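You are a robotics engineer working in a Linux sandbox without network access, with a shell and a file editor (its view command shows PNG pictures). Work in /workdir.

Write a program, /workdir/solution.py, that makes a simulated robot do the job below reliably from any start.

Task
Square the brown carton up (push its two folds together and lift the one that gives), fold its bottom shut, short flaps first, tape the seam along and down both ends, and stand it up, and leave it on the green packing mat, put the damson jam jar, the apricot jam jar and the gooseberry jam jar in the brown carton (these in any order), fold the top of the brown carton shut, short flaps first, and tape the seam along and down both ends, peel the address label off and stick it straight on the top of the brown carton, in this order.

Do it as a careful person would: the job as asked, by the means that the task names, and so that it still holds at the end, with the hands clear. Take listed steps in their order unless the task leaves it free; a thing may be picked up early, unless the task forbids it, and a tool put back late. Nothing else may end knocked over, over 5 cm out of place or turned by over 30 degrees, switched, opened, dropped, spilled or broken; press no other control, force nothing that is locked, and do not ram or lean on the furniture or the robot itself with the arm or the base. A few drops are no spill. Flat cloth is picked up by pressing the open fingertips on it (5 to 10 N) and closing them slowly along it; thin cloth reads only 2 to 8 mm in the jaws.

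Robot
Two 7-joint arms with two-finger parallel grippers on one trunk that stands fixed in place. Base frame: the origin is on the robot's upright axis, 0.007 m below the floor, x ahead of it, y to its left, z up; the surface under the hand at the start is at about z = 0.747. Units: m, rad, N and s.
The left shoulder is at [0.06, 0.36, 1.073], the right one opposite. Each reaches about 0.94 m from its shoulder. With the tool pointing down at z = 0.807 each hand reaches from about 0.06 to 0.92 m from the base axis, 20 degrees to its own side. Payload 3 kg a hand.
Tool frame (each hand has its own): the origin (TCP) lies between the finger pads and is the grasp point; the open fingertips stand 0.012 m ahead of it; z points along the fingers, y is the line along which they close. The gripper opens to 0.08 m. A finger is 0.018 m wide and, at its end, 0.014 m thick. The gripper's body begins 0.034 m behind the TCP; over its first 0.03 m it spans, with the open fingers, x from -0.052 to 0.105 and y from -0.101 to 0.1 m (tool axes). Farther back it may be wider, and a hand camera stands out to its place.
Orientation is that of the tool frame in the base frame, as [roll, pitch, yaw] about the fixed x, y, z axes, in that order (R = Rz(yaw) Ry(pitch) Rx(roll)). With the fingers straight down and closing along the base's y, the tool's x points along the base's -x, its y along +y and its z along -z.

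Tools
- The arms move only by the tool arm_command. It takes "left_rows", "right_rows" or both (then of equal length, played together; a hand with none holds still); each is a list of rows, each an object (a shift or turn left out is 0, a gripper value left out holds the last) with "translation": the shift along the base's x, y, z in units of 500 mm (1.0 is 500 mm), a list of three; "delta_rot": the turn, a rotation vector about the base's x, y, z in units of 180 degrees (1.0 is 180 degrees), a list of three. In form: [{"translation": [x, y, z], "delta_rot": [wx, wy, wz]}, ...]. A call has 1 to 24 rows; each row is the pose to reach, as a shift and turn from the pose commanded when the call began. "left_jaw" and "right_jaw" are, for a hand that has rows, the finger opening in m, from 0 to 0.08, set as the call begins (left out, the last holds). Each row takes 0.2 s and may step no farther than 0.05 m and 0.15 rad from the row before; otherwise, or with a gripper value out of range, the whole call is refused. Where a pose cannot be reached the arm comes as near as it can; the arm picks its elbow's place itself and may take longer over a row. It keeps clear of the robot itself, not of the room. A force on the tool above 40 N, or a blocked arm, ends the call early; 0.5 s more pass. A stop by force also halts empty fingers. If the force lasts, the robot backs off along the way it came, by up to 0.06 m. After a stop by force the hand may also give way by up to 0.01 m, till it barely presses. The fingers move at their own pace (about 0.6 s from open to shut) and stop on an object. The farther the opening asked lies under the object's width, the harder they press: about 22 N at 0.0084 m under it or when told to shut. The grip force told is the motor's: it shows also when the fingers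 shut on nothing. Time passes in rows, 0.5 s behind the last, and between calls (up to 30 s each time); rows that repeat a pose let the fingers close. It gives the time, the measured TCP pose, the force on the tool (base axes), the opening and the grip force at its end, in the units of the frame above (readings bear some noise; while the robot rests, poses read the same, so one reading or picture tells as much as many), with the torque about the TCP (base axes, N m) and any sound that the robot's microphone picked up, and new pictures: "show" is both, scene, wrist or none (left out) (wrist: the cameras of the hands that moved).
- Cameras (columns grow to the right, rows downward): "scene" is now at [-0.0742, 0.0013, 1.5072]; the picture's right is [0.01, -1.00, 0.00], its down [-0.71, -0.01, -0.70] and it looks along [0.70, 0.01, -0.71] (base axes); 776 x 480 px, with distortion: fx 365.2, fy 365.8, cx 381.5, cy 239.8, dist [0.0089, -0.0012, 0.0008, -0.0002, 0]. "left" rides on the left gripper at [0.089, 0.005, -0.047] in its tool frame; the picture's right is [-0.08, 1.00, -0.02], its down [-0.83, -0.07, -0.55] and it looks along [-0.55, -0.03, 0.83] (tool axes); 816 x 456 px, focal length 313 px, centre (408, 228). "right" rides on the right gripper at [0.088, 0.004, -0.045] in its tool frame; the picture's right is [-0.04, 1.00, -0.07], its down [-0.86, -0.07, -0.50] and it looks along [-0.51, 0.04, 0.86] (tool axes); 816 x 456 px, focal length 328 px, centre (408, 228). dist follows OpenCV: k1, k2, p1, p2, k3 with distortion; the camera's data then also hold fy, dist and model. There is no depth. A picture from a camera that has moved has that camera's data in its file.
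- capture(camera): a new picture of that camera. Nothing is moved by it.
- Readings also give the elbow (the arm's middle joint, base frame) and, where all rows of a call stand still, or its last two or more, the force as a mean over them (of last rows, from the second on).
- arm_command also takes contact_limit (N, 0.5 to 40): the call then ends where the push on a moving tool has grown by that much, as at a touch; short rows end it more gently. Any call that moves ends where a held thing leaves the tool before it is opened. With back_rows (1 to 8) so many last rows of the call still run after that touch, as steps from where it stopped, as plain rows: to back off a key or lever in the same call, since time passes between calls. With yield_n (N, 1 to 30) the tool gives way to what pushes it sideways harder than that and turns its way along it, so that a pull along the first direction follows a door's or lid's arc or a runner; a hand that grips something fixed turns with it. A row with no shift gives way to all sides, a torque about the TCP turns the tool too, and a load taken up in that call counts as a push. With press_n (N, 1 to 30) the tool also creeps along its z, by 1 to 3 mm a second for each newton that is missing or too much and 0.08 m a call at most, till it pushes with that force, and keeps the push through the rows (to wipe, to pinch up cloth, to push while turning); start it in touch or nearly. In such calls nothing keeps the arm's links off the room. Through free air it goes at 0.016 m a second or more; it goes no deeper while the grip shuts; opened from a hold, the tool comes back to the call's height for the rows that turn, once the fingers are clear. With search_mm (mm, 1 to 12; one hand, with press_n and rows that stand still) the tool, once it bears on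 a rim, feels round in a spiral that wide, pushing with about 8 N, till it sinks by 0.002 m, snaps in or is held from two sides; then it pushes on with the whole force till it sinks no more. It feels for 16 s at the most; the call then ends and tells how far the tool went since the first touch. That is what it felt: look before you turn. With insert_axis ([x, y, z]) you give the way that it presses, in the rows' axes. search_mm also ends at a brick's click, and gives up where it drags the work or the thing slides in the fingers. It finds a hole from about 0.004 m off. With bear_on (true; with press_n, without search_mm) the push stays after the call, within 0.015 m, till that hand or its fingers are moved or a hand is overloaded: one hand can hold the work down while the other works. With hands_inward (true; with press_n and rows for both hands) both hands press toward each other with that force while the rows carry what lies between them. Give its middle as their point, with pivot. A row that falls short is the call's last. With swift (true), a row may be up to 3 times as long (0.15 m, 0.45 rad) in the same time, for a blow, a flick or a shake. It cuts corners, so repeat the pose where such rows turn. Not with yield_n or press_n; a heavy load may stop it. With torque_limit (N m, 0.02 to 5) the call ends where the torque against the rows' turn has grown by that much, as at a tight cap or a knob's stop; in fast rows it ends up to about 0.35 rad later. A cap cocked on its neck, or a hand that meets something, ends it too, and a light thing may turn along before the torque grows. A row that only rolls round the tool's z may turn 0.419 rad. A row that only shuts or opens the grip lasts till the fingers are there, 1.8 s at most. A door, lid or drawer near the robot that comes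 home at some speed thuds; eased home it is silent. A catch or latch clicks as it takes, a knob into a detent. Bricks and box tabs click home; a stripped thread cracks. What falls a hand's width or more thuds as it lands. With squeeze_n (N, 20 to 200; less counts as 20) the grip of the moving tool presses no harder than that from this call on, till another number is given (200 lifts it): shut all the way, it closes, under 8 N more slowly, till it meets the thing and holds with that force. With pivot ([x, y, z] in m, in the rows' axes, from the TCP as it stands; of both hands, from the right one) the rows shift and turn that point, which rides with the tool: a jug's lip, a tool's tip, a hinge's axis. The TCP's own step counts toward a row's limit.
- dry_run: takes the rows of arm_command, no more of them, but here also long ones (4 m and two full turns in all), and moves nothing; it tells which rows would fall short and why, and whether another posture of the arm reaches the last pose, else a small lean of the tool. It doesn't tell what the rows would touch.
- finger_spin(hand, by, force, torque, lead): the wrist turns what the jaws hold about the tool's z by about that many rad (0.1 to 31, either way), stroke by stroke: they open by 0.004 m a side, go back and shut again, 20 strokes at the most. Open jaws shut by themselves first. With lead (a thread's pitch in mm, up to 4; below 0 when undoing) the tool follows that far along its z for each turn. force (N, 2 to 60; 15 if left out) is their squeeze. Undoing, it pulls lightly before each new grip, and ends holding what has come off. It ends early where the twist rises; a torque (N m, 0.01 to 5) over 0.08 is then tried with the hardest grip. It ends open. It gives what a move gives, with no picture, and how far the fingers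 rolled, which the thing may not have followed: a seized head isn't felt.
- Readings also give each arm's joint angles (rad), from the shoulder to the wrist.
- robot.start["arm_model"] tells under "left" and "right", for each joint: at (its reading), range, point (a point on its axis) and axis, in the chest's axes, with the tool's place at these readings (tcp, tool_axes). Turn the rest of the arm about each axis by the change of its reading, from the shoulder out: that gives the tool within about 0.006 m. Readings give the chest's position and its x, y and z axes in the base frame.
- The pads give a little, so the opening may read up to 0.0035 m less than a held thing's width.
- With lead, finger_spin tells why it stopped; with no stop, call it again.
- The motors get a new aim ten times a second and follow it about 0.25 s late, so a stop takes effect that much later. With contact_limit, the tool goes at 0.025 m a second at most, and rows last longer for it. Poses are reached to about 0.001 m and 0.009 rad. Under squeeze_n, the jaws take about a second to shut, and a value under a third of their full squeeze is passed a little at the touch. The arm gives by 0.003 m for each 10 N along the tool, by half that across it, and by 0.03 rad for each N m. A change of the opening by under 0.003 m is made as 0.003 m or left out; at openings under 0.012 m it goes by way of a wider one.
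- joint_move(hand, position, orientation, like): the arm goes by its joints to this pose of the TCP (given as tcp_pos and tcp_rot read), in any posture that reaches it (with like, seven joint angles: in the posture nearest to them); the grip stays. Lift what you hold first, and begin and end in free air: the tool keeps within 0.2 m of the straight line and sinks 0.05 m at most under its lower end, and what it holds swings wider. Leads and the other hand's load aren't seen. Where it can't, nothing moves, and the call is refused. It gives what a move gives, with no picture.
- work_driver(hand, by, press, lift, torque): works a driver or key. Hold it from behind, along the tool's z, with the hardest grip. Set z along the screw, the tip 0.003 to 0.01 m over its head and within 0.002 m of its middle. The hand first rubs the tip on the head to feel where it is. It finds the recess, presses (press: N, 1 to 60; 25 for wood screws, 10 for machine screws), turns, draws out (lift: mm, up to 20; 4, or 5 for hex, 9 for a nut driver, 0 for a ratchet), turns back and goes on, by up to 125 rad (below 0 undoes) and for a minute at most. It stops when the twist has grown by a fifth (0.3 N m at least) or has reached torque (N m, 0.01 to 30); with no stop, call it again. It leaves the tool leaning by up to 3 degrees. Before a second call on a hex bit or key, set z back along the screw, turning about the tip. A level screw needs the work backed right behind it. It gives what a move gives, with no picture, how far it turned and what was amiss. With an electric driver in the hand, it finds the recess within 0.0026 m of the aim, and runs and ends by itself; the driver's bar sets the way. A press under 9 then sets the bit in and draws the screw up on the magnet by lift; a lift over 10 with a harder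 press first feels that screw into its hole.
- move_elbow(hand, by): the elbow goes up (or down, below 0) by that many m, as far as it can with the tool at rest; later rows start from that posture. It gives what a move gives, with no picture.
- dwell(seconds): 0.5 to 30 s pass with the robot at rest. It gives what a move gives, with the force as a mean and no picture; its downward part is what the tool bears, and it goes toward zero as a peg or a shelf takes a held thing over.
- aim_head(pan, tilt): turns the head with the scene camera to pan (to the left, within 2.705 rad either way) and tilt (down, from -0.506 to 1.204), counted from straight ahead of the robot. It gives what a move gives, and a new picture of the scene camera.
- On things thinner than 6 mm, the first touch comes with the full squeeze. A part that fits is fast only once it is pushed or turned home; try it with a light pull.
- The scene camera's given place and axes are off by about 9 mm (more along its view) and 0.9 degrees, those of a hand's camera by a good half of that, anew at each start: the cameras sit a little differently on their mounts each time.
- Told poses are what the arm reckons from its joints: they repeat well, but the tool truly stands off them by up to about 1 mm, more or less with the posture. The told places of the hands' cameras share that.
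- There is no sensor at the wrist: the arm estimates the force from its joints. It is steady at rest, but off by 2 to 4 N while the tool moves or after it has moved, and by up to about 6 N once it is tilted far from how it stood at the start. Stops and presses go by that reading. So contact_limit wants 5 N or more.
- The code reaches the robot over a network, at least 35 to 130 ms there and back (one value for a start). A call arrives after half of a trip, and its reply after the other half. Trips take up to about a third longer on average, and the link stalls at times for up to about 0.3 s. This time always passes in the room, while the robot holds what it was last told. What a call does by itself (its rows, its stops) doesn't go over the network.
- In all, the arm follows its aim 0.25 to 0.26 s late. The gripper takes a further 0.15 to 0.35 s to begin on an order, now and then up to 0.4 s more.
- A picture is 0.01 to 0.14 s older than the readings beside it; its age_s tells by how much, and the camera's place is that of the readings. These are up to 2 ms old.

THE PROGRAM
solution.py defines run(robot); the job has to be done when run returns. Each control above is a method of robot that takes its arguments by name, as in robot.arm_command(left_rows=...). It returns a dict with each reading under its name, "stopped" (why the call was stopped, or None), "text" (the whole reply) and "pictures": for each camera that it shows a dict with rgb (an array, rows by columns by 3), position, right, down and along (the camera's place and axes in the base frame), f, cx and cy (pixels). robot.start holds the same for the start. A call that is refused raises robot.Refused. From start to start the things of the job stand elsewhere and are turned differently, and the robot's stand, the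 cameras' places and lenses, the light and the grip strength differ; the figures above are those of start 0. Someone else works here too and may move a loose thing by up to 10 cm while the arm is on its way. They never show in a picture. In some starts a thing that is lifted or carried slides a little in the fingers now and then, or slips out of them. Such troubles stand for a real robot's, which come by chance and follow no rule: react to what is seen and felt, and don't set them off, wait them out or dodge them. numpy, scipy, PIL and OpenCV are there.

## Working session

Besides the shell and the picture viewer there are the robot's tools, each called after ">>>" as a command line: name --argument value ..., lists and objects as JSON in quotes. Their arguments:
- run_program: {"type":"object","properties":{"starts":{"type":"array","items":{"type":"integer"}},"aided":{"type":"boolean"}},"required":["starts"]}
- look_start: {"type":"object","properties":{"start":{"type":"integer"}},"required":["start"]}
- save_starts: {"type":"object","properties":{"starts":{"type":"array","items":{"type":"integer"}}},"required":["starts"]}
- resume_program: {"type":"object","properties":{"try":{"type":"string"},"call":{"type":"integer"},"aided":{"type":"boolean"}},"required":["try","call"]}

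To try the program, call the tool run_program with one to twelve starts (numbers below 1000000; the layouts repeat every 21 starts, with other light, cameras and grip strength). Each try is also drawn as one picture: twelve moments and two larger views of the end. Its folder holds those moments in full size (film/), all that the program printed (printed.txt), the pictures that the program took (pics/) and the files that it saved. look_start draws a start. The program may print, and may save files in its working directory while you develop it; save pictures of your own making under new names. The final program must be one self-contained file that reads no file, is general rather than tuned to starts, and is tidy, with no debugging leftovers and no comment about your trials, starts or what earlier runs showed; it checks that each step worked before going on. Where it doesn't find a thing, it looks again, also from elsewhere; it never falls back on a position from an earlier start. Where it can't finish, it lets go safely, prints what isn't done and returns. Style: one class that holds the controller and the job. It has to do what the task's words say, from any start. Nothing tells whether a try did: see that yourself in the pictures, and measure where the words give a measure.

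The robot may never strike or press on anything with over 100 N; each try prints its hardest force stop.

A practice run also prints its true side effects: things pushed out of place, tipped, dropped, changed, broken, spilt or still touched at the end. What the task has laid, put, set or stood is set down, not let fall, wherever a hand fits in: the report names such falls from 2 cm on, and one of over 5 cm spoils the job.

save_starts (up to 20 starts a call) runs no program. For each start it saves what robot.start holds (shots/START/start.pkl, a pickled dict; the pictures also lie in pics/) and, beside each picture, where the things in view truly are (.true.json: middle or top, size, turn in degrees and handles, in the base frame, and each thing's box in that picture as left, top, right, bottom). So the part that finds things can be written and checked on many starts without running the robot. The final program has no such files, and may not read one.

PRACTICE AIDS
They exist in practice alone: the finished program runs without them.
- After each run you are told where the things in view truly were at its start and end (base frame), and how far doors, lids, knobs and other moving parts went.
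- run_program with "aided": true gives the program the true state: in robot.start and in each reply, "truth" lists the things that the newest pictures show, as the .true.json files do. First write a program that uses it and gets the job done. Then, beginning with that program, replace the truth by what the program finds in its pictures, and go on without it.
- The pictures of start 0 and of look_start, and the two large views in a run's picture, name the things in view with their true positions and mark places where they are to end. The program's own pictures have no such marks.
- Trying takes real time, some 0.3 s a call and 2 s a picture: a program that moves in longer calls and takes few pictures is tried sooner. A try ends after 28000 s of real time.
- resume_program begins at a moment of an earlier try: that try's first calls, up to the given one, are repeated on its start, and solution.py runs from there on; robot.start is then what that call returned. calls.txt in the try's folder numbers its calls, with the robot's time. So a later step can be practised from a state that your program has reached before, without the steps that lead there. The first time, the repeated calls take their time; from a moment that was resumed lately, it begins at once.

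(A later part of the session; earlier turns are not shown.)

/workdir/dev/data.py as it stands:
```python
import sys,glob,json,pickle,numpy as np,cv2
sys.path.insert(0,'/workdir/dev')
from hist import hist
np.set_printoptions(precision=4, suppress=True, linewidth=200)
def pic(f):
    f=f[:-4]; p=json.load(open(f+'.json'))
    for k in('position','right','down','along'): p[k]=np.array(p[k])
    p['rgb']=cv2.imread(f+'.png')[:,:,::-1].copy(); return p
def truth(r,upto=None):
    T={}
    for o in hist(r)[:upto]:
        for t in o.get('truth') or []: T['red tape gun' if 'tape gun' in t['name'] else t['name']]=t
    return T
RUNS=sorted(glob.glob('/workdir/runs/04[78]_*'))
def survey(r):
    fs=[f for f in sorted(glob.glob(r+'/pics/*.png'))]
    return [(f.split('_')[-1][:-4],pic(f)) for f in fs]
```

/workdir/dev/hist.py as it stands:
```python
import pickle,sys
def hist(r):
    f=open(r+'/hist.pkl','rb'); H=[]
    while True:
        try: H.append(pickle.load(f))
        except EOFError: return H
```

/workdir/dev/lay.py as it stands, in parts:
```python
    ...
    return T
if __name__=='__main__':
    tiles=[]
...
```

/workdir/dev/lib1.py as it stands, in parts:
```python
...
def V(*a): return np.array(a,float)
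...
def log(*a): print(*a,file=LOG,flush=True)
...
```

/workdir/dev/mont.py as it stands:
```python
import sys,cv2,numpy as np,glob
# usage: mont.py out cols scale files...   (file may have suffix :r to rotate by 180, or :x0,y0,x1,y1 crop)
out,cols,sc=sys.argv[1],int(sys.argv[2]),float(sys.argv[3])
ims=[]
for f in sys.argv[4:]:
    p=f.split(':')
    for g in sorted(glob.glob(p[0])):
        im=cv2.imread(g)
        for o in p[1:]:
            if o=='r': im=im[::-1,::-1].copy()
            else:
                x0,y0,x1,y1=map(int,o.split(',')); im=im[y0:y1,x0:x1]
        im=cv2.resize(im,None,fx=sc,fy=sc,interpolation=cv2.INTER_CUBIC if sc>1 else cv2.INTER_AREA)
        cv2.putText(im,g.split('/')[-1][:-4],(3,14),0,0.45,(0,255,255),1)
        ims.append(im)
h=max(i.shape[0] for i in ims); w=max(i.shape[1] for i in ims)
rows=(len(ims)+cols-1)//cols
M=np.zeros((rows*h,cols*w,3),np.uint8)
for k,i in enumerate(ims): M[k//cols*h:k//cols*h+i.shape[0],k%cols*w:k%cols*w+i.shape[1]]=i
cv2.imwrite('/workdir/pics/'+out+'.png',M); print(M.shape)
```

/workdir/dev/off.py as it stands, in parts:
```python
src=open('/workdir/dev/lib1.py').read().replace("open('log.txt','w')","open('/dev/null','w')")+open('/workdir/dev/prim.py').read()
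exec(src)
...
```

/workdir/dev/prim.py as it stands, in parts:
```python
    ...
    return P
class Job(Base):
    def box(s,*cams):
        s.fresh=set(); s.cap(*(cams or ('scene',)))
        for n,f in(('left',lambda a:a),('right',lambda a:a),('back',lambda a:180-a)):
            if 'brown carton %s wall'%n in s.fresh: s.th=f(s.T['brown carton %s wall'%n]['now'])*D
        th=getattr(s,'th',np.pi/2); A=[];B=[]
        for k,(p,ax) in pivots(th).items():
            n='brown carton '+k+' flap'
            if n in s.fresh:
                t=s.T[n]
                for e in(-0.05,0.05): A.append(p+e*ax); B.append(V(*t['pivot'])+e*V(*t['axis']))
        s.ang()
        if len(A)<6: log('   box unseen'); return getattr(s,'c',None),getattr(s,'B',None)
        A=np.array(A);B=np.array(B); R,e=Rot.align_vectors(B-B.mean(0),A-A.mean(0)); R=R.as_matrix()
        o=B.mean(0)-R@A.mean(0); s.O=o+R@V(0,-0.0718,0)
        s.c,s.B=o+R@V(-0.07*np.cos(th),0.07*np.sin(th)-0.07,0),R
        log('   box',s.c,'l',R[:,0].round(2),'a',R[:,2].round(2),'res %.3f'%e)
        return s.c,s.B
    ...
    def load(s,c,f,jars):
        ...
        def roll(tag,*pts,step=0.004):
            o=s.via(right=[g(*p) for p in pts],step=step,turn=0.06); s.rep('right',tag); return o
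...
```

View /workdir/pics/m.png

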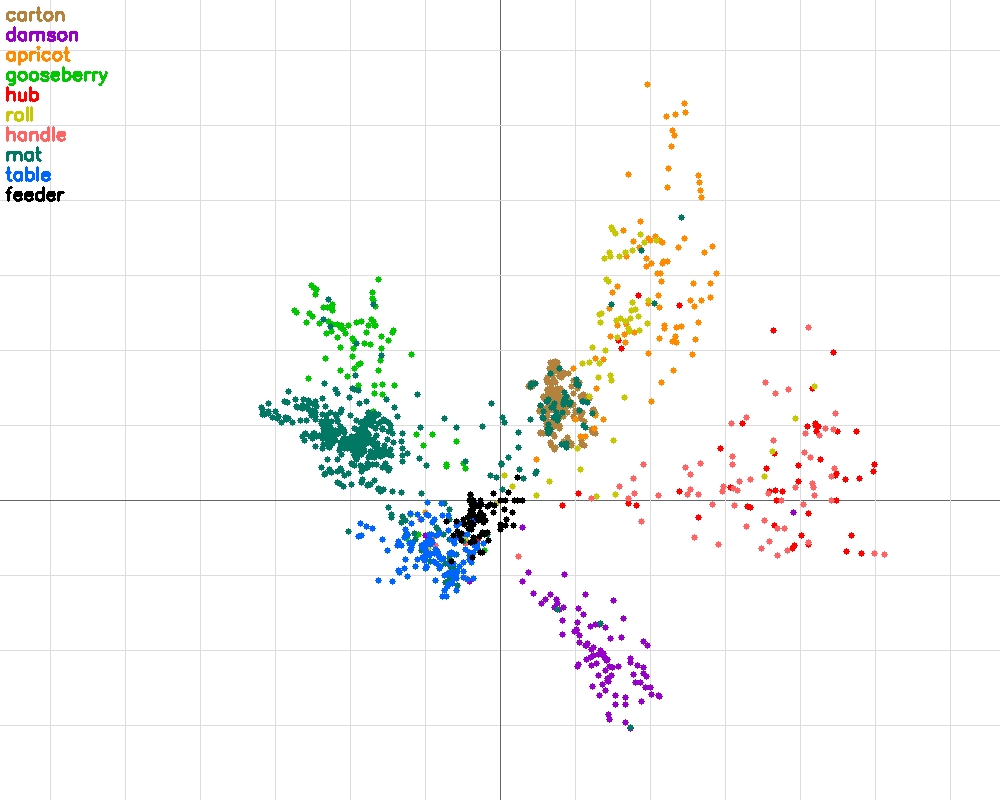

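```bash
mkdir -p /workdir/src && cd /workdir/src && cat > a_head.py <<'E'
"""Erects a flat carton, packs three jam jars into it, tapes it shut and labels it."""
from types import SimpleNamespace

import cv2
import numpy as np
from scipy.spatial.transform import Rotation

X, Y, Z = np.eye(3)
DEG = np.pi / 180
SIDE = {'left': 1, 'right': -1}

# Colours as (log red/green, log green/blue), and the RGB weights that set a colour off from its surroundings.
HUES = {'card': (0.2, 0.32), 'mat': (-0.5, 0.2), 'table': (-0.24, -0.17), 'grey': (0.0, 0.02),
        'red': (0.8, 0.05), 'orange': (0.48, 0.68), 'purple': (0.3, -0.48), 'lime': (-0.42, 0.58)}
KINDS = list(HUES) + ['black', 'unseen']
TINTS = {'card': (1, -0.6, -0.4), 'mat': (0, 1, -1), 'grey': (0.2, 0.2, 0.6), 'red': (1, -1, 0),
         'orange': (1, 0, -1), 'purple': (0.6, -1, 0.4), 'lime': (0, 1, -1)}

# The carton's axes: along its length, across it, toward its top.
LENGTH, WIDTH, BOARD, FLAP = 0.2, 0.14, 0.0036, 0.07
LONG_RIM, SHORT_RIM = 0.048, 0.0443
LYING = np.array([Y, Z, X]).T


def vec(*values):
    return np.array(values, float)


def unit(v):
    return v / np.linalg.norm(v)


def turn(axis, angle):
    return Rotation.from_rotvec(unit(axis) * angle).as_matrix()


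def heading(angle):
    return vec(np.cos(angle), np.sin(angle), 0)


def wrap(angle, period=2 * np.pi):
    return (angle + period / 2) % period - period / 2


def grid(xs, ys, zs):
    return np.array([(x, y, z) for x in xs for y in ys for z in zs], float)


def ring(radius, heights, count=20):
    return np.array([radius * heading(2 * np.pi * i / count) + z * Z for i in range(count) for z in heights])


class Packer:
    """The robot's controller and the packing job."""

    def __init__(self, robot):
        self.trim = {camera: np.zeros(6) for camera in ('scene', 'left', 'right')}
E
cat > b_see.py <<'E'

    # ------------------------------------------------------------------ seeing

    @staticmethod
    def develop(camera, picture):
        """A picture with its camera's data and the kind of colour of each pixel."""
        rgb = cv2.GaussianBlur(np.asarray(picture['rgb'], np.float32), (0, 0), 0.8)
        logs = np.log(rgb + 4)
        chroma = logs[..., :2] - logs[..., 1:]
        kind = np.argmin([((chroma - np.float32(hue)) ** 2).sum(-1) for hue in HUES.values()], axis=0)
        dull = np.isin(kind, (KINDS.index('grey'), KINDS.index('table')))
        kind[dull & (rgb.max(-1) < 75) & (np.ptp(rgb, axis=-1) < 22)] = KINDS.index('black')
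        kind[[0, -1]] = kind[:, [0, -1]] = KINDS.index('unseen')
        axes = np.column_stack([picture[name] for name in ('right', 'down', 'along')])
        return SimpleNamespace(camera=camera, rgb=rgb, kind=kind.astype(np.int8), place=vec(*picture['position']),
                               axes=Rotation.from_matrix(axes).as_matrix(), dist=picture.get('dist'),
                               focal=vec(picture['f'], picture.get('fy', picture['f'])),
                               centre=vec(picture['cx'], picture['cy']) - 0.5)

    def project(self, shot, points, trim=None):
        """Where points of the base frame lie in a picture. The trim corrects the camera's told mounting."""
        trim = self.trim[shot.camera] if trim is None else trim
        local = (points - shot.place - shot.axes @ trim[:3]) @ (shot.axes @ cv2.Rodrigues(trim[3:])[0])
        flat = np.clip(local[..., :2] / np.maximum(local[..., 2:], 1e-3), -8, 8)
        if shot.dist is not None:
            k1, k2, p1, p2, k3 = shot.dist
            r2 = np.minimum((flat ** 2).sum(-1, keepdims=True), 3)
            skew = vec(p2, p1)
            flat = flat * (1 + r2 * (k1 + r2 * (k2 + r2 * k3)) + 2 * (flat @ skew)[..., None]) + r2 * skew
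        return flat * shot.focal + shot.centre

    @staticmethod
    def shows(shot, pixels, kinds):
        """Whether these pixels have one of these kinds of colour."""
        rows, columns = shot.kind.shape
        u, v = np.moveaxis((pixels + 0.5).astype(int), -1, 0)
        return np.array([name in kinds for name in KINDS])[shot.kind[v.clip(0, rows - 1), u.clip(0, columns - 1)]]

    def search(self, shots, marks, places, yaws=(0,)):
        """The place and yaw at which marks (points, kinds of colour, weight) agree best with the pictures."""
        scores = np.zeros((len(yaws), len(places)))
        for score, yaw in zip(scores, yaws):
            for points, kinds, weight in marks:
                cloud = places[:, None] + points @ turn(Z, yaw).T
                for shot in shots:
                    score += weight * self.shows(shot, self.project(shot, cloud), kinds).mean(1)
        i, j = np.unravel_index(scores.argmax(), scores.shape)
        return {'place': places[j].copy(), 'yaw': yaws[i], 'score': scores[i, j]}

    def edges(self, shot, solids, kinds, reach, trim=None):
        """Pairs points on the joint outline of convex solids with colour edges up to reach pixels away."""
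        pixels = self.project(shot, np.vstack(solids), trim)
        covered = np.zeros(shot.kind.shape, np.uint8)
        samples, first = [], 0
        for solid in solids:
            hull = first + cv2.convexHull(np.float32(pixels[first:first + len(solid)]), returnPoints=False).ravel()
            first += len(solid)
            cv2.fillConvexPoly(covered, np.int32(pixels[hull] * 16), 1, shift=4)
            for a, b in zip(hull, np.roll(hull, -1)):
                count = min(int(np.linalg.norm(pixels[b] - pixels[a]) / 5 + 0.7), 80)
                samples += [(a, b, (k + 0.5) / count) for k in range(count)]
        a, b, share = np.reshape(samples, (-1, 3)).T
        a, b = a.astype(int), b.astype(int)
        blend = np.eye(first)[a] * (1 - share[:, None]) + np.eye(first)[b] * share[:, None]
        spots = self.project(shot, blend @ np.vstack(solids), trim)
        normals = (pixels[b] - pixels[a]) @ np.array([[0, -1], [1, 0]])
        normals /= np.linalg.norm(normals, axis=1, keepdims=True)
        beyond = spots + 2.5 * normals
        keep = ~self.shows(shot, beyond, ['unseen'])
        keep[keep] = covered[tuple((beyond[keep] + 0.5).astype(int).T[::-1])] == 0
        blend, spots, normals = blend[keep], spots[keep], normals[keep]
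        if not keep.any():
            return blend, spots, normals, 0
        steps = np.arange(-reach - 1.5, reach + 1.6, 0.5)
        lines = np.float32(spots[:, None] + steps[:, None] * normals[:, None])
        profile = cv2.remap(shot.rgb, lines[..., 0], lines[..., 1], cv2.INTER_CUBIC) @ vec(*TINTS[kinds[0]])
        fall = profile[:, :-4] - profile[:, 4:]
        lines, across = lines[:, 3:-3], 3 * normals[:, None]
        before, here, after = fall[:, :-2], fall[:, 1:-1], fall[:, 2:]
        crest = (here > before) & (here >= after) & (here > 4)
        crest &= self.shows(shot, lines - across, kinds) & ~self.shows(shot, lines + across, [*kinds, 'unseen'])
        found = np.flatnonzero(crest.any(1))
        best = found, (here * crest / (1 + (steps[3:-3] / reach) ** 2))[found].argmax(1)
        shift = 0.25 * (after - before)[best] / (2 * here - before - after)[best]
        return blend[found], lines[best] + shift[:, None] * normals[found], normals[found], len(spots)

    def fit(self, shots, shape, guess, slack, reaches=(20, 12, 6, 4, 3, 3)):
        """Adjusts the entries of a guess that slack names till the shape's outlines lie on the pictures' edges.

        The shape maps such a state to (solids, kinds of colour) pairs. The result's 'match' is the share of the
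        outline that lies on an edge.
        """
        spread = np.concatenate([np.ravel(value) for value in slack.values()])
        ends = np.cumsum([np.size(value) for value in slack.values()])
        free = np.eye(len(spread))[spread > 0]

        def state(x):
            changes = np.split(x @ free * spread, ends[:-1])
            return {**guess, **{name: guess[name] + change.reshape(np.shape(guess[name]))
                                for name, change in zip(slack, changes)}}

        def misses(x):
            now = state(x)
            corners = [np.vstack(solids) for solids, _ in shape(now)]
            return np.concatenate([((self.project(shot, blend @ corners[part], now.get(shot.camera)) - spots)
                                    * normals).sum(1) for shot, part, blend, spots, normals, _ in pairs])

        x = np.zeros(len(free))
        for reach in reaches:
            at = state(x)
            pairs = [(shot, part, *self.edges(shot, solids, kinds, reach, at.get(shot.camera)))
                     for part, (solids, kinds) in enumerate(shape(at)) for shot in shots]
            miss = misses(x)
            slope = np.column_stack([(misses(x + 1e-3 * e) - miss) / 1e-3 for e in np.eye(len(x))])
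            step = np.zeros(len(x))
            for scale in np.geomspace(reach, reach / 6, 6):
                weight = 1 / (1 + ((miss + slope @ step) / scale) ** 2) / 4
                step = -np.linalg.solve(slope.T * weight @ slope + np.eye(len(x)), slope.T * weight @ miss + x)
            x = x + step
        return {**state(x), 'match': (abs(misses(x)) < 1.2).sum() / max(sum(pair[-1] for pair in pairs), 1)}

    @staticmethod
    def posed(thing, points):
        return thing['place'] + points @ turn(Z, thing['yaw']).T

    def panels(self, box):
        """The corners of the carton's four walls and eight flaps."""
        slant = vec(-np.cos(box['angle']), np.sin(box['angle']), 0)
        solids = []
        for wall, (along, span, other, rim) in enumerate([(X, LENGTH, -WIDTH * slant, LONG_RIM),
                                                          (slant, WIDTH, LENGTH * X, SHORT_RIM),
                                                          (-X, LENGTH, WIDTH * slant, LONG_RIM),
                                                          (-slant, WIDTH, -LENGTH * X, SHORT_RIM)]):
            out = np.cross(along, Z)
            middle = (other + BOARD * out) / 2
            slab = grid((-0.5, 0.5), (-0.5, 0.5), (0, 1))
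            d = box.get('dims', np.zeros(6))
            solids.append(middle - rim * Z + slab @ np.array([(span + d[wall % 2]) * along, BOARD * out, 2 * rim * Z]))
            for end, fold in zip((-Z, Z), box['flaps'][:, wall]):
                cos, sin = np.cos(fold), np.sin(fold)
                solids.append(middle + rim * end + slab @ np.array(
                    [(span + d[2 + wall % 2]) * along, BOARD * (cos * out + sin * end), (FLAP + d[4 + wall % 2]) * (cos * end - sin * out)]))
        solids = np.array(solids)
        if box['stance'] is LYING:
            solids += WIDTH / 2 * slant + BOARD * Y
        return self.posed(box, solids @ box['stance'].T)

    def carton_shape(self, box):
        return [(self.panels(box), ('card', 'orange'))]
E
cat > /workdir/dev/v2.py <<'E'
from data import *
import time
exec(open('/workdir/src/a_head.py').read()+open('/workdir/src/b_see.py').read())
def draw(s,shots,shape,st,name='m',cols=3,sc=0.7,extra=()):
    ims=[]
    for sh in shots:
        im=sh.rgb[:,:,::-1].astype(np.uint8).copy()
        for shp,t in [(shape,st)]+list(extra):
          for solids,kinds in shp(t):
            for so in solids:
                px=s.project(sh,so,t.get(sh.camera)); cv2.polylines(im,[np.int32(cv2.convexHull(np.float32(px))*16)],True,(0,255,255),1,cv2.LINE_AA,4)
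            for p in s.edges(sh,solids,kinds,3,t.get(sh.camera))[1]: cv2.circle(im,tuple(np.int32(p*16)),24,(0,0,255),-1,cv2.LINE_AA,4)
        M=np.zeros((480,816,3),np.uint8); M[:im.shape[0],:im.shape[1]]=im; ims.append(cv2.resize(M,None,fx=sc,fy=sc,interpolation=cv2.INTER_AREA))
    while len(ims)%cols: ims.append(ims[0]*0)
    cv2.imwrite('/workdir/pics/%s.png'%name,np.vstack([np.hstack(ims[i:i+cols]) for i in range(0,len(ims),cols)]))
def truebox(T):
    exec(open('/workdir/dev/prim.py').read().split('class Job')[0].replace('V(','vec('),globals().copy(),d:={})
    A=[];B=[]
    for k,(p,ax) in d['pivots'](2*DEG).items():
        t=T.get('brown carton '+k+' flap')
        if t: A.append(p);B.append(t['pivot'])
    A=np.array(A);B=np.array(B); R=Rotation.align_vectors(B-B.mean(0),A-A.mean(0))[0].as_matrix()
    return B.mean(0)+R@(vec(0,-0.0736,0)-A.mean(0)),np.arctan2(R[1,2],R[0,2])
def calib(s,shots,dims=False,z=None):
    inner=grid(np.linspace(-0.105,0.105,5),np.linspace(-0.158,0.158,7),[0]); outer=np.vstack([grid((-0.132,0.132),np.linspace(-0.16,0.16,7),[0]),grid(np.linspace(-0.1,0.1,5),(-0.185,0.185),[0])])
    g=s.search(shots[:5],[(inner,['card'],1),(outer,['card'],-1)],grid(np.arange(0.55,0.9,0.015),np.arange(-0.35,0.35,0.015),[0.745]),np.arange(-90,90,6)*DEG)
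    box=dict(place=s.posed(g,vec(0,0.07,-0.005)),yaw=g['yaw'],angle=2*DEG,flaps=np.zeros((2,4)),stance=LYING,dims=np.zeros(6),**s.trim)
    if z: box['place'][2]=z
    sl=dict(place=vec(.02,.02,.0005 if z else .01),yaw=0.1,scene=vec(.006,.006,.009,.01,.01,.01),left=vec(.003,.003,.004,.006,.006,.006),right=vec(.003,.003,.004,.006,.006,.006))
    if dims: sl['dims']=np.full(6,0.003)
    return s.fit(shots,s.carton_shape,box,sl,(24,16,10,6,4,3,3))
if __name__=='__main__':
  DM=[]
  for r in RUNS:
    s=Packer(None); T=truth(r); t0=time.time(); shots=[s.develop(*a) for a in survey(r)[3:]]; t1=time.time()
    O,yaw=truebox(T)
    b=calib(s,shots,True,O[2]); DM.append(b['dims'])
    print(r[-2:],'%.1f %.1f'%(t1-t0,time.time()-t1),'m%.2f'%b['match'],((b['place']-O)*1000).round(1),'%.2f'%(wrap(b['yaw']-yaw)/DEG),(b['dims']*1000).round(1),(b['left']*1000).round(1),(b['right']*1000).round(1))
    if r[-2:]=='42': draw(s,shots,s.carton_shape,b)
  print(np.median(DM,0))
E
cd /workdir/dev && python3 v2.py
```

```text
42 1.9 1.4 m0.91 [-0.4  0.4  0.4] 0.07 [ 2.4  2.7 -5.2 -4.8  1.3  2.3] [ -1.9  -1.3  -3.4  -1.4 -11.7  -5.1] [ 2.2 -2.3 19.4  6.3  1.  -2.7]
43 1.8 1.5 m0.88 [1.2 0.1 0.1] -0.22 [ 2.2  2.3 -5.6 -5.   1.4  2.2] [-3.8  3.2 -7.2  1.5  0.6  7.6] [ 5.4 -1.5  0.2  2.4 -5.1 -9.7]
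44 1.7 1.4 m0.82 [-0.3 -0.3  0.1] 0.18 [ 2.8  3.9 -4.9 -3.   1.7  2.6] [ 1.5  1.5  4.   7.  -5.8  0.6] [ 1.  -4.7  4.3  0.5  2.6 -6.5]
45 1.7 1.5 m0.84 [ 0.5 -0.1 -0. ] -0.04 [ 2.5  1.8 -5.  -5.8  1.4  2.2] [ 3.6 -1.4 -7.9  1.4 -6.8 -1.4] [ -1.1  -0.1 -11.6  -8.6   0.4   2.9]
46 1.8 1.5 m0.88 [0.8 0.5 0.3] 0.07 [ 2.2  2.2 -5.6 -5.4  1.3  2.3] [-2.   1.2  4.6 -2.3  5.4 -1.9] [ 1.3 -0.  -1.2  9.5 -0.2 -8.3]
47 1.8 1.6 m0.92 [-0.6  0.3  0.2] 0.14 [ 2.4  2.3 -5.7 -5.   1.2  2.3] [ 5.5  0.3  9.1 -2.4 -0.3  2.2] [-0.9 -1.8 -5.   6.4  3.6 -8.5]
48 1.8 1.5 m0.89 [ 0.9 -0.2  0.1] -0.10 [ 1.5  2.2 -5.5 -5.2  1.4  2.3] [ 5.9 -3.6 -1.8  1.8  2.5  9.3] [-0.6  1.6 -4.1  1.6 -1.2 -5.1]
49 1.8 1.4 m0.80 [-0.2  0.5  0. ] 0.23 [ 2.   2.8 -5.8 -5.1  1.2  1.9] [ -0.1   0.3 -10.4   5.6   6.9  -0.8] [-0.7 -4.1 -2.6  3.   3.3 -2.6]
50 1.7 1.4 m0.89 [-0.6 -0.7  0.3] -0.01 [ 1.4  0.6 -6.2 -6.6  1.2  1.5] [ 8.5 -4.7  3.4  8.3  2.   2.4] [-1.1 -1.1 -8.2  1.6 -2.8  0.1]
51 1.8 1.5 m0.83 [ 0.7 -0.8 -0.1] -0.10 [ 2.6  4.2 -4.2 -3.6  1.7  2.7] [  4.3   3.9 -14.6   2.6   1.3  11.6] [ 1.4  1.9  2.7  1.1 -6.1  5.3]
52 1.8 1.5 m0.82 [-0.5 -0.9 -0.1] 0.08 [ 2.1  4.  -5.4 -3.7  1.4  3.4] [  1.    4.7  -2.9 -12.   -1.   -2.3] [-2.4 -7.4 10.6  0.5 -5.8 -4.5]
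53 1.8 1.7 m0.86 [0.7 0.6 0.1] -0.07 [ 2.   2.5 -5.3 -5.7  1.2  2.7] [ 0.3  2.  -1.7 -2.7 -2.9  2.8] [-2.4 -2.6 -9.4  5.8  4.1 -4.7]
54 2.0 1.4 m0.78 [ 0.3 -1.2  0.1] -0.07 [ 2.4  3.6 -4.3 -3.1  1.5  2.3] [ 3.4 -2.4  1.1  2.2 -0.2  1.8] [-0.1 -2.4  0.4  2.  -1.  -8.1]
55 1.7 1.2 m0.81 [ 0.4 -0.3  0.3] -0.01 [ 1.3  0.4 -6.3 -5.9  1.1  2.4] [-0.7  5.1  5.5 -5.5 -0.3  1.9] [ 0.2 -2.6  2.3  4.7  7.4 -0.3]
56 1.7 1.5 m0.80 [0.7 0.4 0. ] -0.13 [ 3.   1.  -4.3 -6.4  1.   0.9] [  1.8   0.6 -15.4   0.5  -6.   -1.2] [  3.5   0.5  11.    9.3  -0.7 -10. ]
57 1.8 1.4 m0.85 [0.6 0.  0.1] 0.03 [ 3.6  3.6 -4.2 -4.1  1.6  2.5] [-0.6 -1.3 -7.5  3.5  9.4  4.6] [-0.9 -2.1  3.   1.  -5.5 -4.2]
58 1.7 1.5 m0.87 [ 1.1 -0.   0.3] 0.03 [ 3.1  3.3 -4.6 -4.2  1.8  2.6] [ 1.1  1.9 -3.3  6.7 -2.1  1.8] [ 2.  -0.3 14.8  0.7  7.2 -2. ]
59 1.8 1.5 m0.89 [0.7 0.3 0.5] 0.14 [ 0.8  2.4 -6.4 -4.8  1.4  2.5] [ 2.3 -1.2  5.9  9.1 -3.3  4.5] [ 3.2  0.4 14.5 -8.2  1.9 -1.2]
60 1.8 1.5 m0.85 [0.2 0.1 0. ] 0.13 [ 2.2  2.4 -4.5 -5.6  1.6  2.6] [ -1.3   0.7  19.9  -0.9   4.1 -11.1] [-2.4  0.5 -0.6 -4.9 -9.  -5.4]
61 1.7 1.2 m0.92 [-0.1  0.5  0.2] -0.02 [ 3.   1.8 -4.  -5.5  1.4  2.1] [-2.5  0.4  4.2 -7.8  2.9  3.6] [-4.1 -1.7  2.4 -2.3  9.7 -3.5]
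62 1.5 1.5 m0.86 [ 0.4 -0.3 -0.2] 0.11 [ 3.5  4.2 -4.4 -3.8  1.7  1.8] [  3.3   6.7  -7.2 -10.7   7.4   7.5] [-2.2 -2.3  5.  -7.3  4.3  4.7]
[ 0.0024  0.0024 -0.0052 -0.005   0.0014  0.0023]
```

View /workdir/pics/m.png

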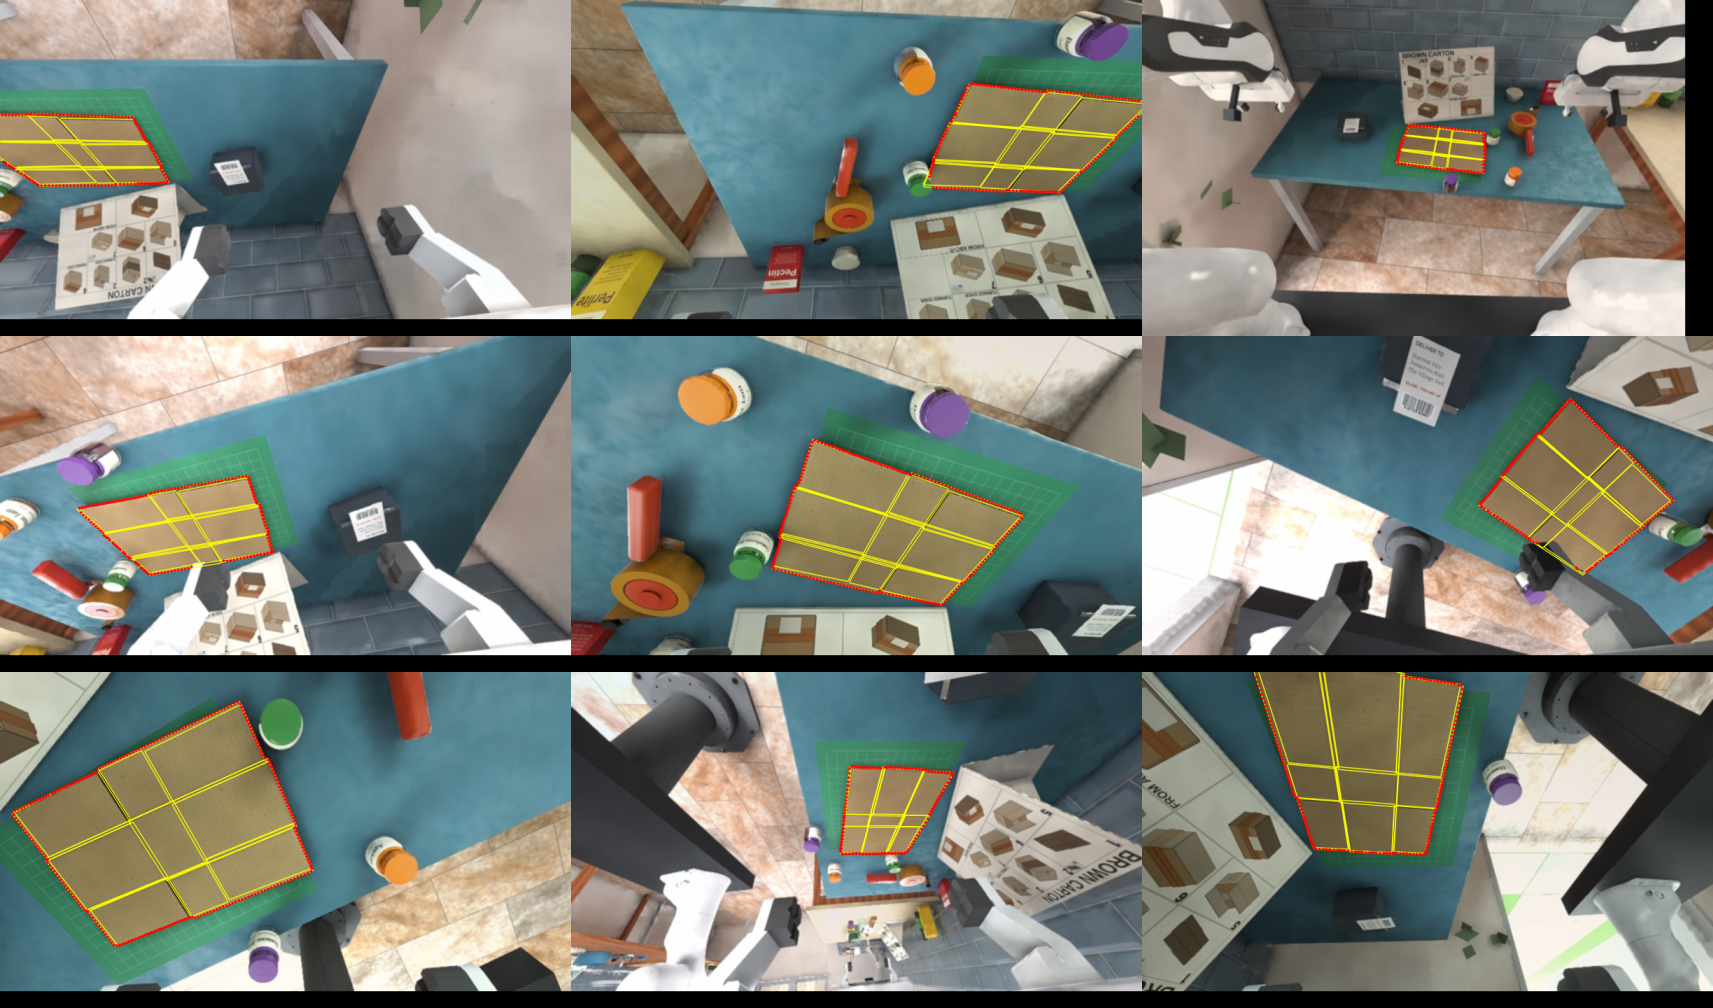

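```bash
cd /workdir/dev && cat > v3.py <<'E'
from v2 import *
import pickle,os
_p=Packer.project
def project(self,shot,points,trim=None):
    trim=self.trim[shot.camera] if trim is None else trim
    q=_p(self,shot,points,trim[:6]); return (q-shot.centre)*(1+trim[6])+shot.centre
Packer.project=project
E=[]
for r in RUNS[::2]:
    s=Packer(None); s.trim={k:np.zeros(7) for k in s.trim}; T=truth(r); shots=[s.develop(*a) for a in survey(r)[3:]]
    O,yaw=truebox(T); out=[]
    for fs,zs in((1e-6,0.01),(0.02,0.0005)):
        box=dict(place=O.copy(),yaw=yaw,angle=2*DEG,flaps=np.zeros((2,4)),stance=LYING,dims=vec(0.0024,0.0024,-0.0052,-0.005,0.0014,0.0023),**s.trim)
        if zs>0.001: box['place'][2]=0.74
        h=vec(.003,.003,.009,.006,.006,.006,fs)
        b=s.fit(shots,s.carton_shape,box,dict(place=vec(.02,.02,zs),yaw=0.1,scene=h*[2,2,2,2,2,2,1],left=h,right=h),(24,16,10,6,4,3,3))
        out+=['m%.2f'%b['match'],((b['place']-O)*1000).round(1),(b['left'][[2,6]]*1000).round(1),(b['right'][[2,6]]*1000).round(1),'|']
    print(r[-2:],*out)
E
python3 v3.py
```

```text
42 m0.90 [-0.5  0.4  1. ] [-3.9  0. ] [19.1  0. ] | m0.91 [-0.4  0.4  0.2] [-3.1 -0.5] [20.3 -1.5] |
44 m0.80 [-0.5 -0.3  1.6] [3. 0.] [ 4.1 -0. ] | m0.80 [-0.3 -0.3  0.1] [ 4.4 -0.5] [ 6.3 -2.7] |
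46 m0.87 [0.7 0.5 1.4] [ 3.7 -0. ] [-2.3  0. ] | m0.88 [0.9 0.6 0.2] [ 6.5 -5. ] [-1.7  0.6] |
48 m0.89 [ 0.8 -0.1  1.8] [-3.1 -0. ] [-5.5 -0. ] | m0.89 [ 1.  -0.1  0.1] [-1. -2.] [-2.7 -4. ] |
50 m0.90 [-0.8 -0.6  2.6] [1.2 0. ] [-10.6  -0. ] | m0.88 [-0.5 -0.6  0.4] [0.7 5.7] [-6.4 -6.6] |
52 m0.82 [-0.3 -0.8 -0.7] [-2.3  0. ] [11.8 -0. ] | m0.82 [-0.4 -0.8 -0.1] [-4.3  3.7] [12.4 -3.1] |
54 m0.77 [-0.2 -1.1  2.8] [-0.6  0. ] [-1.2  0. ] | m0.77 [ 0.2 -1.2  0.2] [0.9 0.9] [ 1.9 -2.2] |
56 m0.75 [0.5 0.3 0.8] [-17.  -0.] [10.5  0. ] | m0.74 [0.5 0.3 0.1] [-15.4  -2.8] [9.9 3.3] |
58 m0.86 [ 0.8 -0.1  1.1] [-3.5 -0. ] [15.  0.] | m0.87 [ 0.9 -0.1  0.2] [-1.5 -3.4] [14.8  1.8] |
60 m0.85 [ 0.2  0.  -0.7] [20.9  0. ] [0.2 0. ] | m0.85 [ 0.1  0.1 -0. ] [18.2  5.6] [-2.5  5.2] |
62 m0.83 [ 0.5 -0.2 -1.7] [-5.6  0. ] [ 6.4 -0. ] | m0.83 [ 0.3 -0.1 -0.3] [-6.7 -0. ] [ 5.7 -1.1] |
```

```bash
cd /workdir/dev && cat > v4.py <<'E'
from v2 import *
import pickle,os
C={}
for r in RUNS:
    s=Packer(None); T=truth(r); shots=[s.develop(*a) for a in survey(r)[3:]]
    O,yaw=truebox(T)
    box=dict(place=O.copy(),yaw=yaw,angle=2*DEG,flaps=np.zeros((2,4)),stance=LYING,dims=vec(0.0024,0.0024,-0.0052,-0.005,0.0014,0.0023),**s.trim)
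    h=vec(.003,.003,.009,.006,.006,.006)
    b=s.fit(shots,s.carton_shape,box,dict(place=vec(.02,.02,.0003),yaw=0.1,scene=h*2,left=h,right=h),(24,16,10,6,4,3,3))
    C[r]={k:b[k] for k in s.trim}
pickle.dump(C,open('cal.pkl','wb'))
E
python3 v4.py; cd ..; python3 dev/mont.py m 3 1.6 runs/047_start42/pics/004_right.png:0,150,350,456 runs/047_start47/pics/004_right.png:100,100,450,406 runs/048_start62/pics/004_right.png:0,50,350,356 runs/047_start47/pics/005_right.png:300,0,650,306 runs/047_start45/pics/005_left.png:250,0,600,306 runs/047_start48/pics/004_left.png:350,100,700,406
```

```text
(980, 1680, 3)
```

View /workdir/pics/m.png

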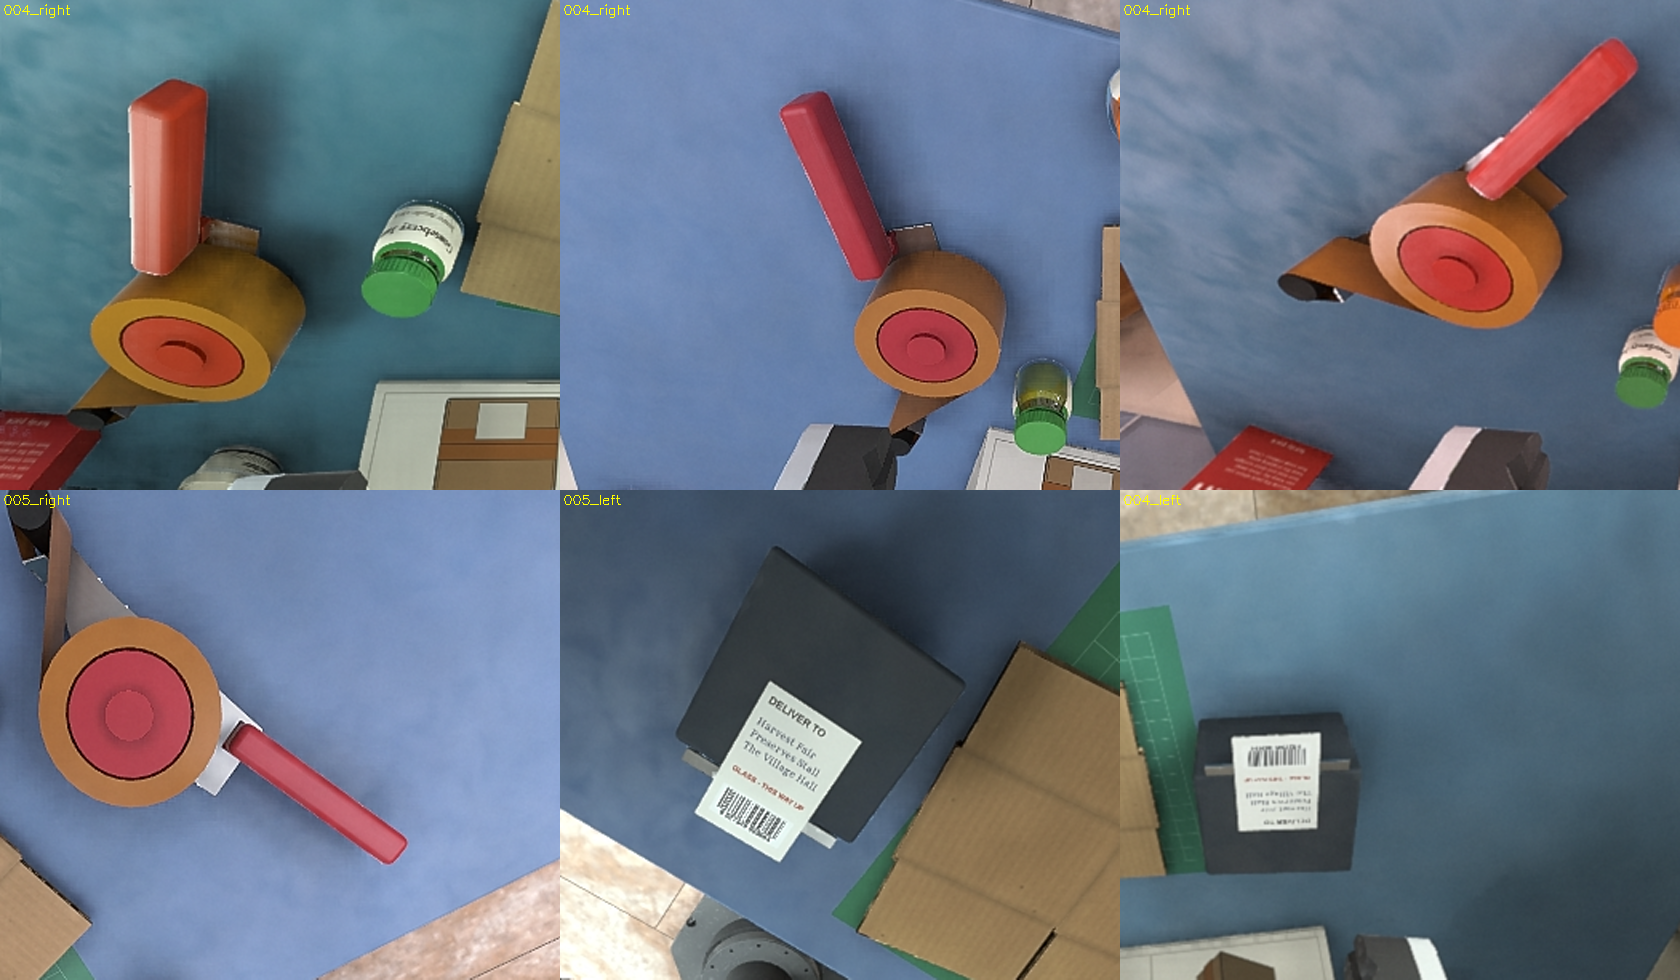

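```bash
cd /workdir/dev && cat > v5.py <<'E'
from v2 import *
import pickle,os
C=pickle.load(open('cal.pkl','rb'))
def gun(g):
    r,z0,z1,x0,x1,y0,y1,h0,h1=g['d']
    web=np.array([(x,y,z) for x,y in((0.047,0.028),(0.111,-0.056)) for z in(0.005,0.053)])
    return [([Packer.posed(g,p) for p in(ring(r,(z0,z1),28),grid((x0,x1),(y0,y1),(h0,h1)),web)],('orange','red','card'))]
G=[];J=[];L=[];M=[]
for r in RUNS:
    s=Packer(None); s.trim=C[r]; T=truth(r); shots=[s.develop(*a) for a in survey(r)[3:]]; zt=T['green packing mat']['top'][2]
    ex=[]
    if 'red tape gun' in T:
        t=T['red tape gun']; yaw=t['yaw']*DEG; c=vec(*t['centre'][:2],zt)
        g=s.fit(shots,gun,dict(place=c+turn(Z,yaw)@vec(.042,.013,0),yaw=yaw,d=vec(.055,.005,.053,-.192,-.06,-.04,-.018,.012,.046)),dict(place=vec(.01,.01,0),yaw=.05,d=np.full(9,.004)),(8,6,4,3,3))
        G.append([*(g['place']-c)@turn(Z,yaw),g['yaw']-yaw,*g['d'],g['match']/10]); ex.append((gun,g))
    for n,k in(('damson','purple'),('apricot','orange'),('gooseberry','lime')):
        t=T[n+' jam jar']; top=vec(*t['centre'][:2],t['foot_top_z'][1])
        sh=lambda j,k=k:[([j['place']+ring(j['d'][0],(0,-j['d'][1]))],(k,))]
        j=s.fit(shots,sh,dict(place=top,d=vec(.021,.012)),dict(place=vec(.01,.01,.005),d=vec(.003,.003)),(8,6,4,3,3)); ex.append((sh,j))
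        J.append([*(j['place']-top),*j['d'],j['match']/10,t['size'][0],t['size'][2]])
    t=T['address label']; yaw=(t['yaw']+90)*DEG; c=vec(*t['centre'])
    sh=lambda l:[([s.posed(l,grid((-.5,.5),(-.5,.5),[0])*[*l['d'],0])],('grey',))]
    l=s.fit(shots,sh,dict(place=c,yaw=yaw,d=vec(.087,.058)),dict(place=vec(.01,.01,.005),yaw=.1,d=vec(.003,.003)),(8,6,4,3,3)); ex.append((sh,l))
    L.append([*(l['place']-c),l['yaw']-yaw,*l['d'],l['match']/10,*t['size'][:2],c[2]-zt])
    t=T['green packing mat']; yaw=(t['yaw']+90)*DEG; c=vec(*t['top'])
    sh=lambda l:[([s.posed(l,grid((-.5,.5),(-.5,.5),[0])*[*l['d'],0])],('mat',))]
    l=s.fit(shots,sh,dict(place=c,yaw=yaw,d=vec(.3,.38)),dict(place=vec(.01,.01,.005),yaw=.1,d=vec(.003,.003)),(8,6,4,3,3))
    M.append([*(l['place']-c),l['yaw']-yaw,*l['d'],l['match']/10])
    if r[-2:]=='43': draw(s,shots,sh,l,extra=ex)
np.set_printoptions(precision=1)
for n,A in(('gun',G),('jar',J),('label',L),('mat',M)):
    A=np.array(A)*1000; print(n); print(np.percentile(A,[0,10,50,90,100],axis=0))
print(np.array(J)[:18]*1000)
E
python3 v5.py
```

```text
gun
[[  34.8    7.7    0.   -13.2   53.1    4.7   53.5 -189.6  -61.4  -37.7  -19.3   12.9   42.8   63.7]
 [  34.9    8.8    0.    -8.8   53.4    4.8   53.8 -189.1  -60.8  -37.4  -18.4   13.7   42.9   64.3]
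 [  36.6    9.8    0.    -1.2   53.7    5.5   54.1 -188.2  -60.2  -37.2  -17.1   14.6   43.7   70.5]
 [  37.1   10.7    0.     4.9   54.1    6.3   55.1 -187.7  -59.4  -36.1  -16.5   15.5   44.8   75.7]
 [  37.8   11.     0.     9.2   54.3    6.8   55.6 -187.   -59.4  -35.8  -16.3   15.9   45.    80.2]]
jar
[[-2.3 -1.5 -4.5 20.  10.6 43.6 48.  61. ]
 [-0.8 -0.7 -3.1 20.7 11.7 58.8 48.  61. ]
 [-0.  -0.2 -1.4 21.6 13.  68.6 50.  62. ]
 [ 0.7  0.6 -0.6 22.4 20.3 79.9 52.  65. ]
 [ 1.3  1.7  0.5 23.4 21.9 87.8 52.  66. ]]
label
[[-1.2 -1.3 -1.3 -9.6 87.6 58.4 42.5 58.  87.  75. ]
 [-0.7 -0.8 -0.1 -8.7 87.9 58.6 60.1 58.  87.  75. ]
 [ 0.1  0.2  0.2  3.6 88.1 58.9 85.4 58.  87.  75. ]
 [ 0.5  0.8  0.8 11.5 88.6 59.3 93.2 58.  87.  75. ]
 [ 1.9  0.9  1.1 18.5 88.9 59.6 93.8 58.  87.  76. ]]
mat
[[ -0.9  -1.6  -0.7  -9.7 299.4 379.2  46.9]
 [ -0.7  -0.7  -0.6  -7.8 299.7 379.3  51.3]
 [  0.3  -0.2  -0.1   0.1 300.1 379.7  62.1]
 [  0.9   0.7   0.6   7.9 300.4 380.4  80.1]
 [  1.1   1.2   0.6   9.  300.5 380.6  86.8]]
[[-0.  -0.1 -2.  21.2 21.9 79.7 49.  64. ]
 [-0.6  0.6 -3.7 21.9 19.6 69.2 49.  64. ]
 [-0.4  0.3 -1.1 21.2 11.4 64.9 49.  64. ]
 [-0.1 -0.4 -1.4 21.3 20.6 82.5 48.  61. ]
 [-0.4 -0.2 -0.3 20.8 11.9 84.9 48.  61. ]
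 [-0.3 -1.5 -0.4 20.  11.8 68.8 48.  61. ]
 [ 0.1 -0.5 -1.6 21.7 12.9 79.2 51.  64. ]
 [ 0.2 -0.2 -1.4 21.8 12.4 43.6 51.  64. ]
 [-0.7 -0.3 -1.  21.1 13.  68.  51.  64. ]
 [-0.1 -0.2 -1.1 20.7 12.5 79.5 49.  61. ]
 [ 0.6 -0.9 -2.3 21.7 20.1 69.7 49.  61. ]
 [ 0.6 -0.7 -1.3 21.  12.2 73.6 49.  61. ]
 [ 0.3  0.2 -1.3 21.5 12.9 76.6 51.  66. ]
 [ 0.2  0.5 -0.6 21.6 12.4 58.4 51.  66. ]
 [ 0.4 -0.3 -1.2 21.9 11.8 68.2 51.  66. ]
 [-0.8 -0.1 -2.6 22.3 20.5 66.9 50.  65. ]
 [-0.7 -0.7 -2.8 22.1 20.6 66.3 50.  65. ]
 [-0.1  0.4 -0.9 21.2 12.9 75.4 50.  65. ]]
```

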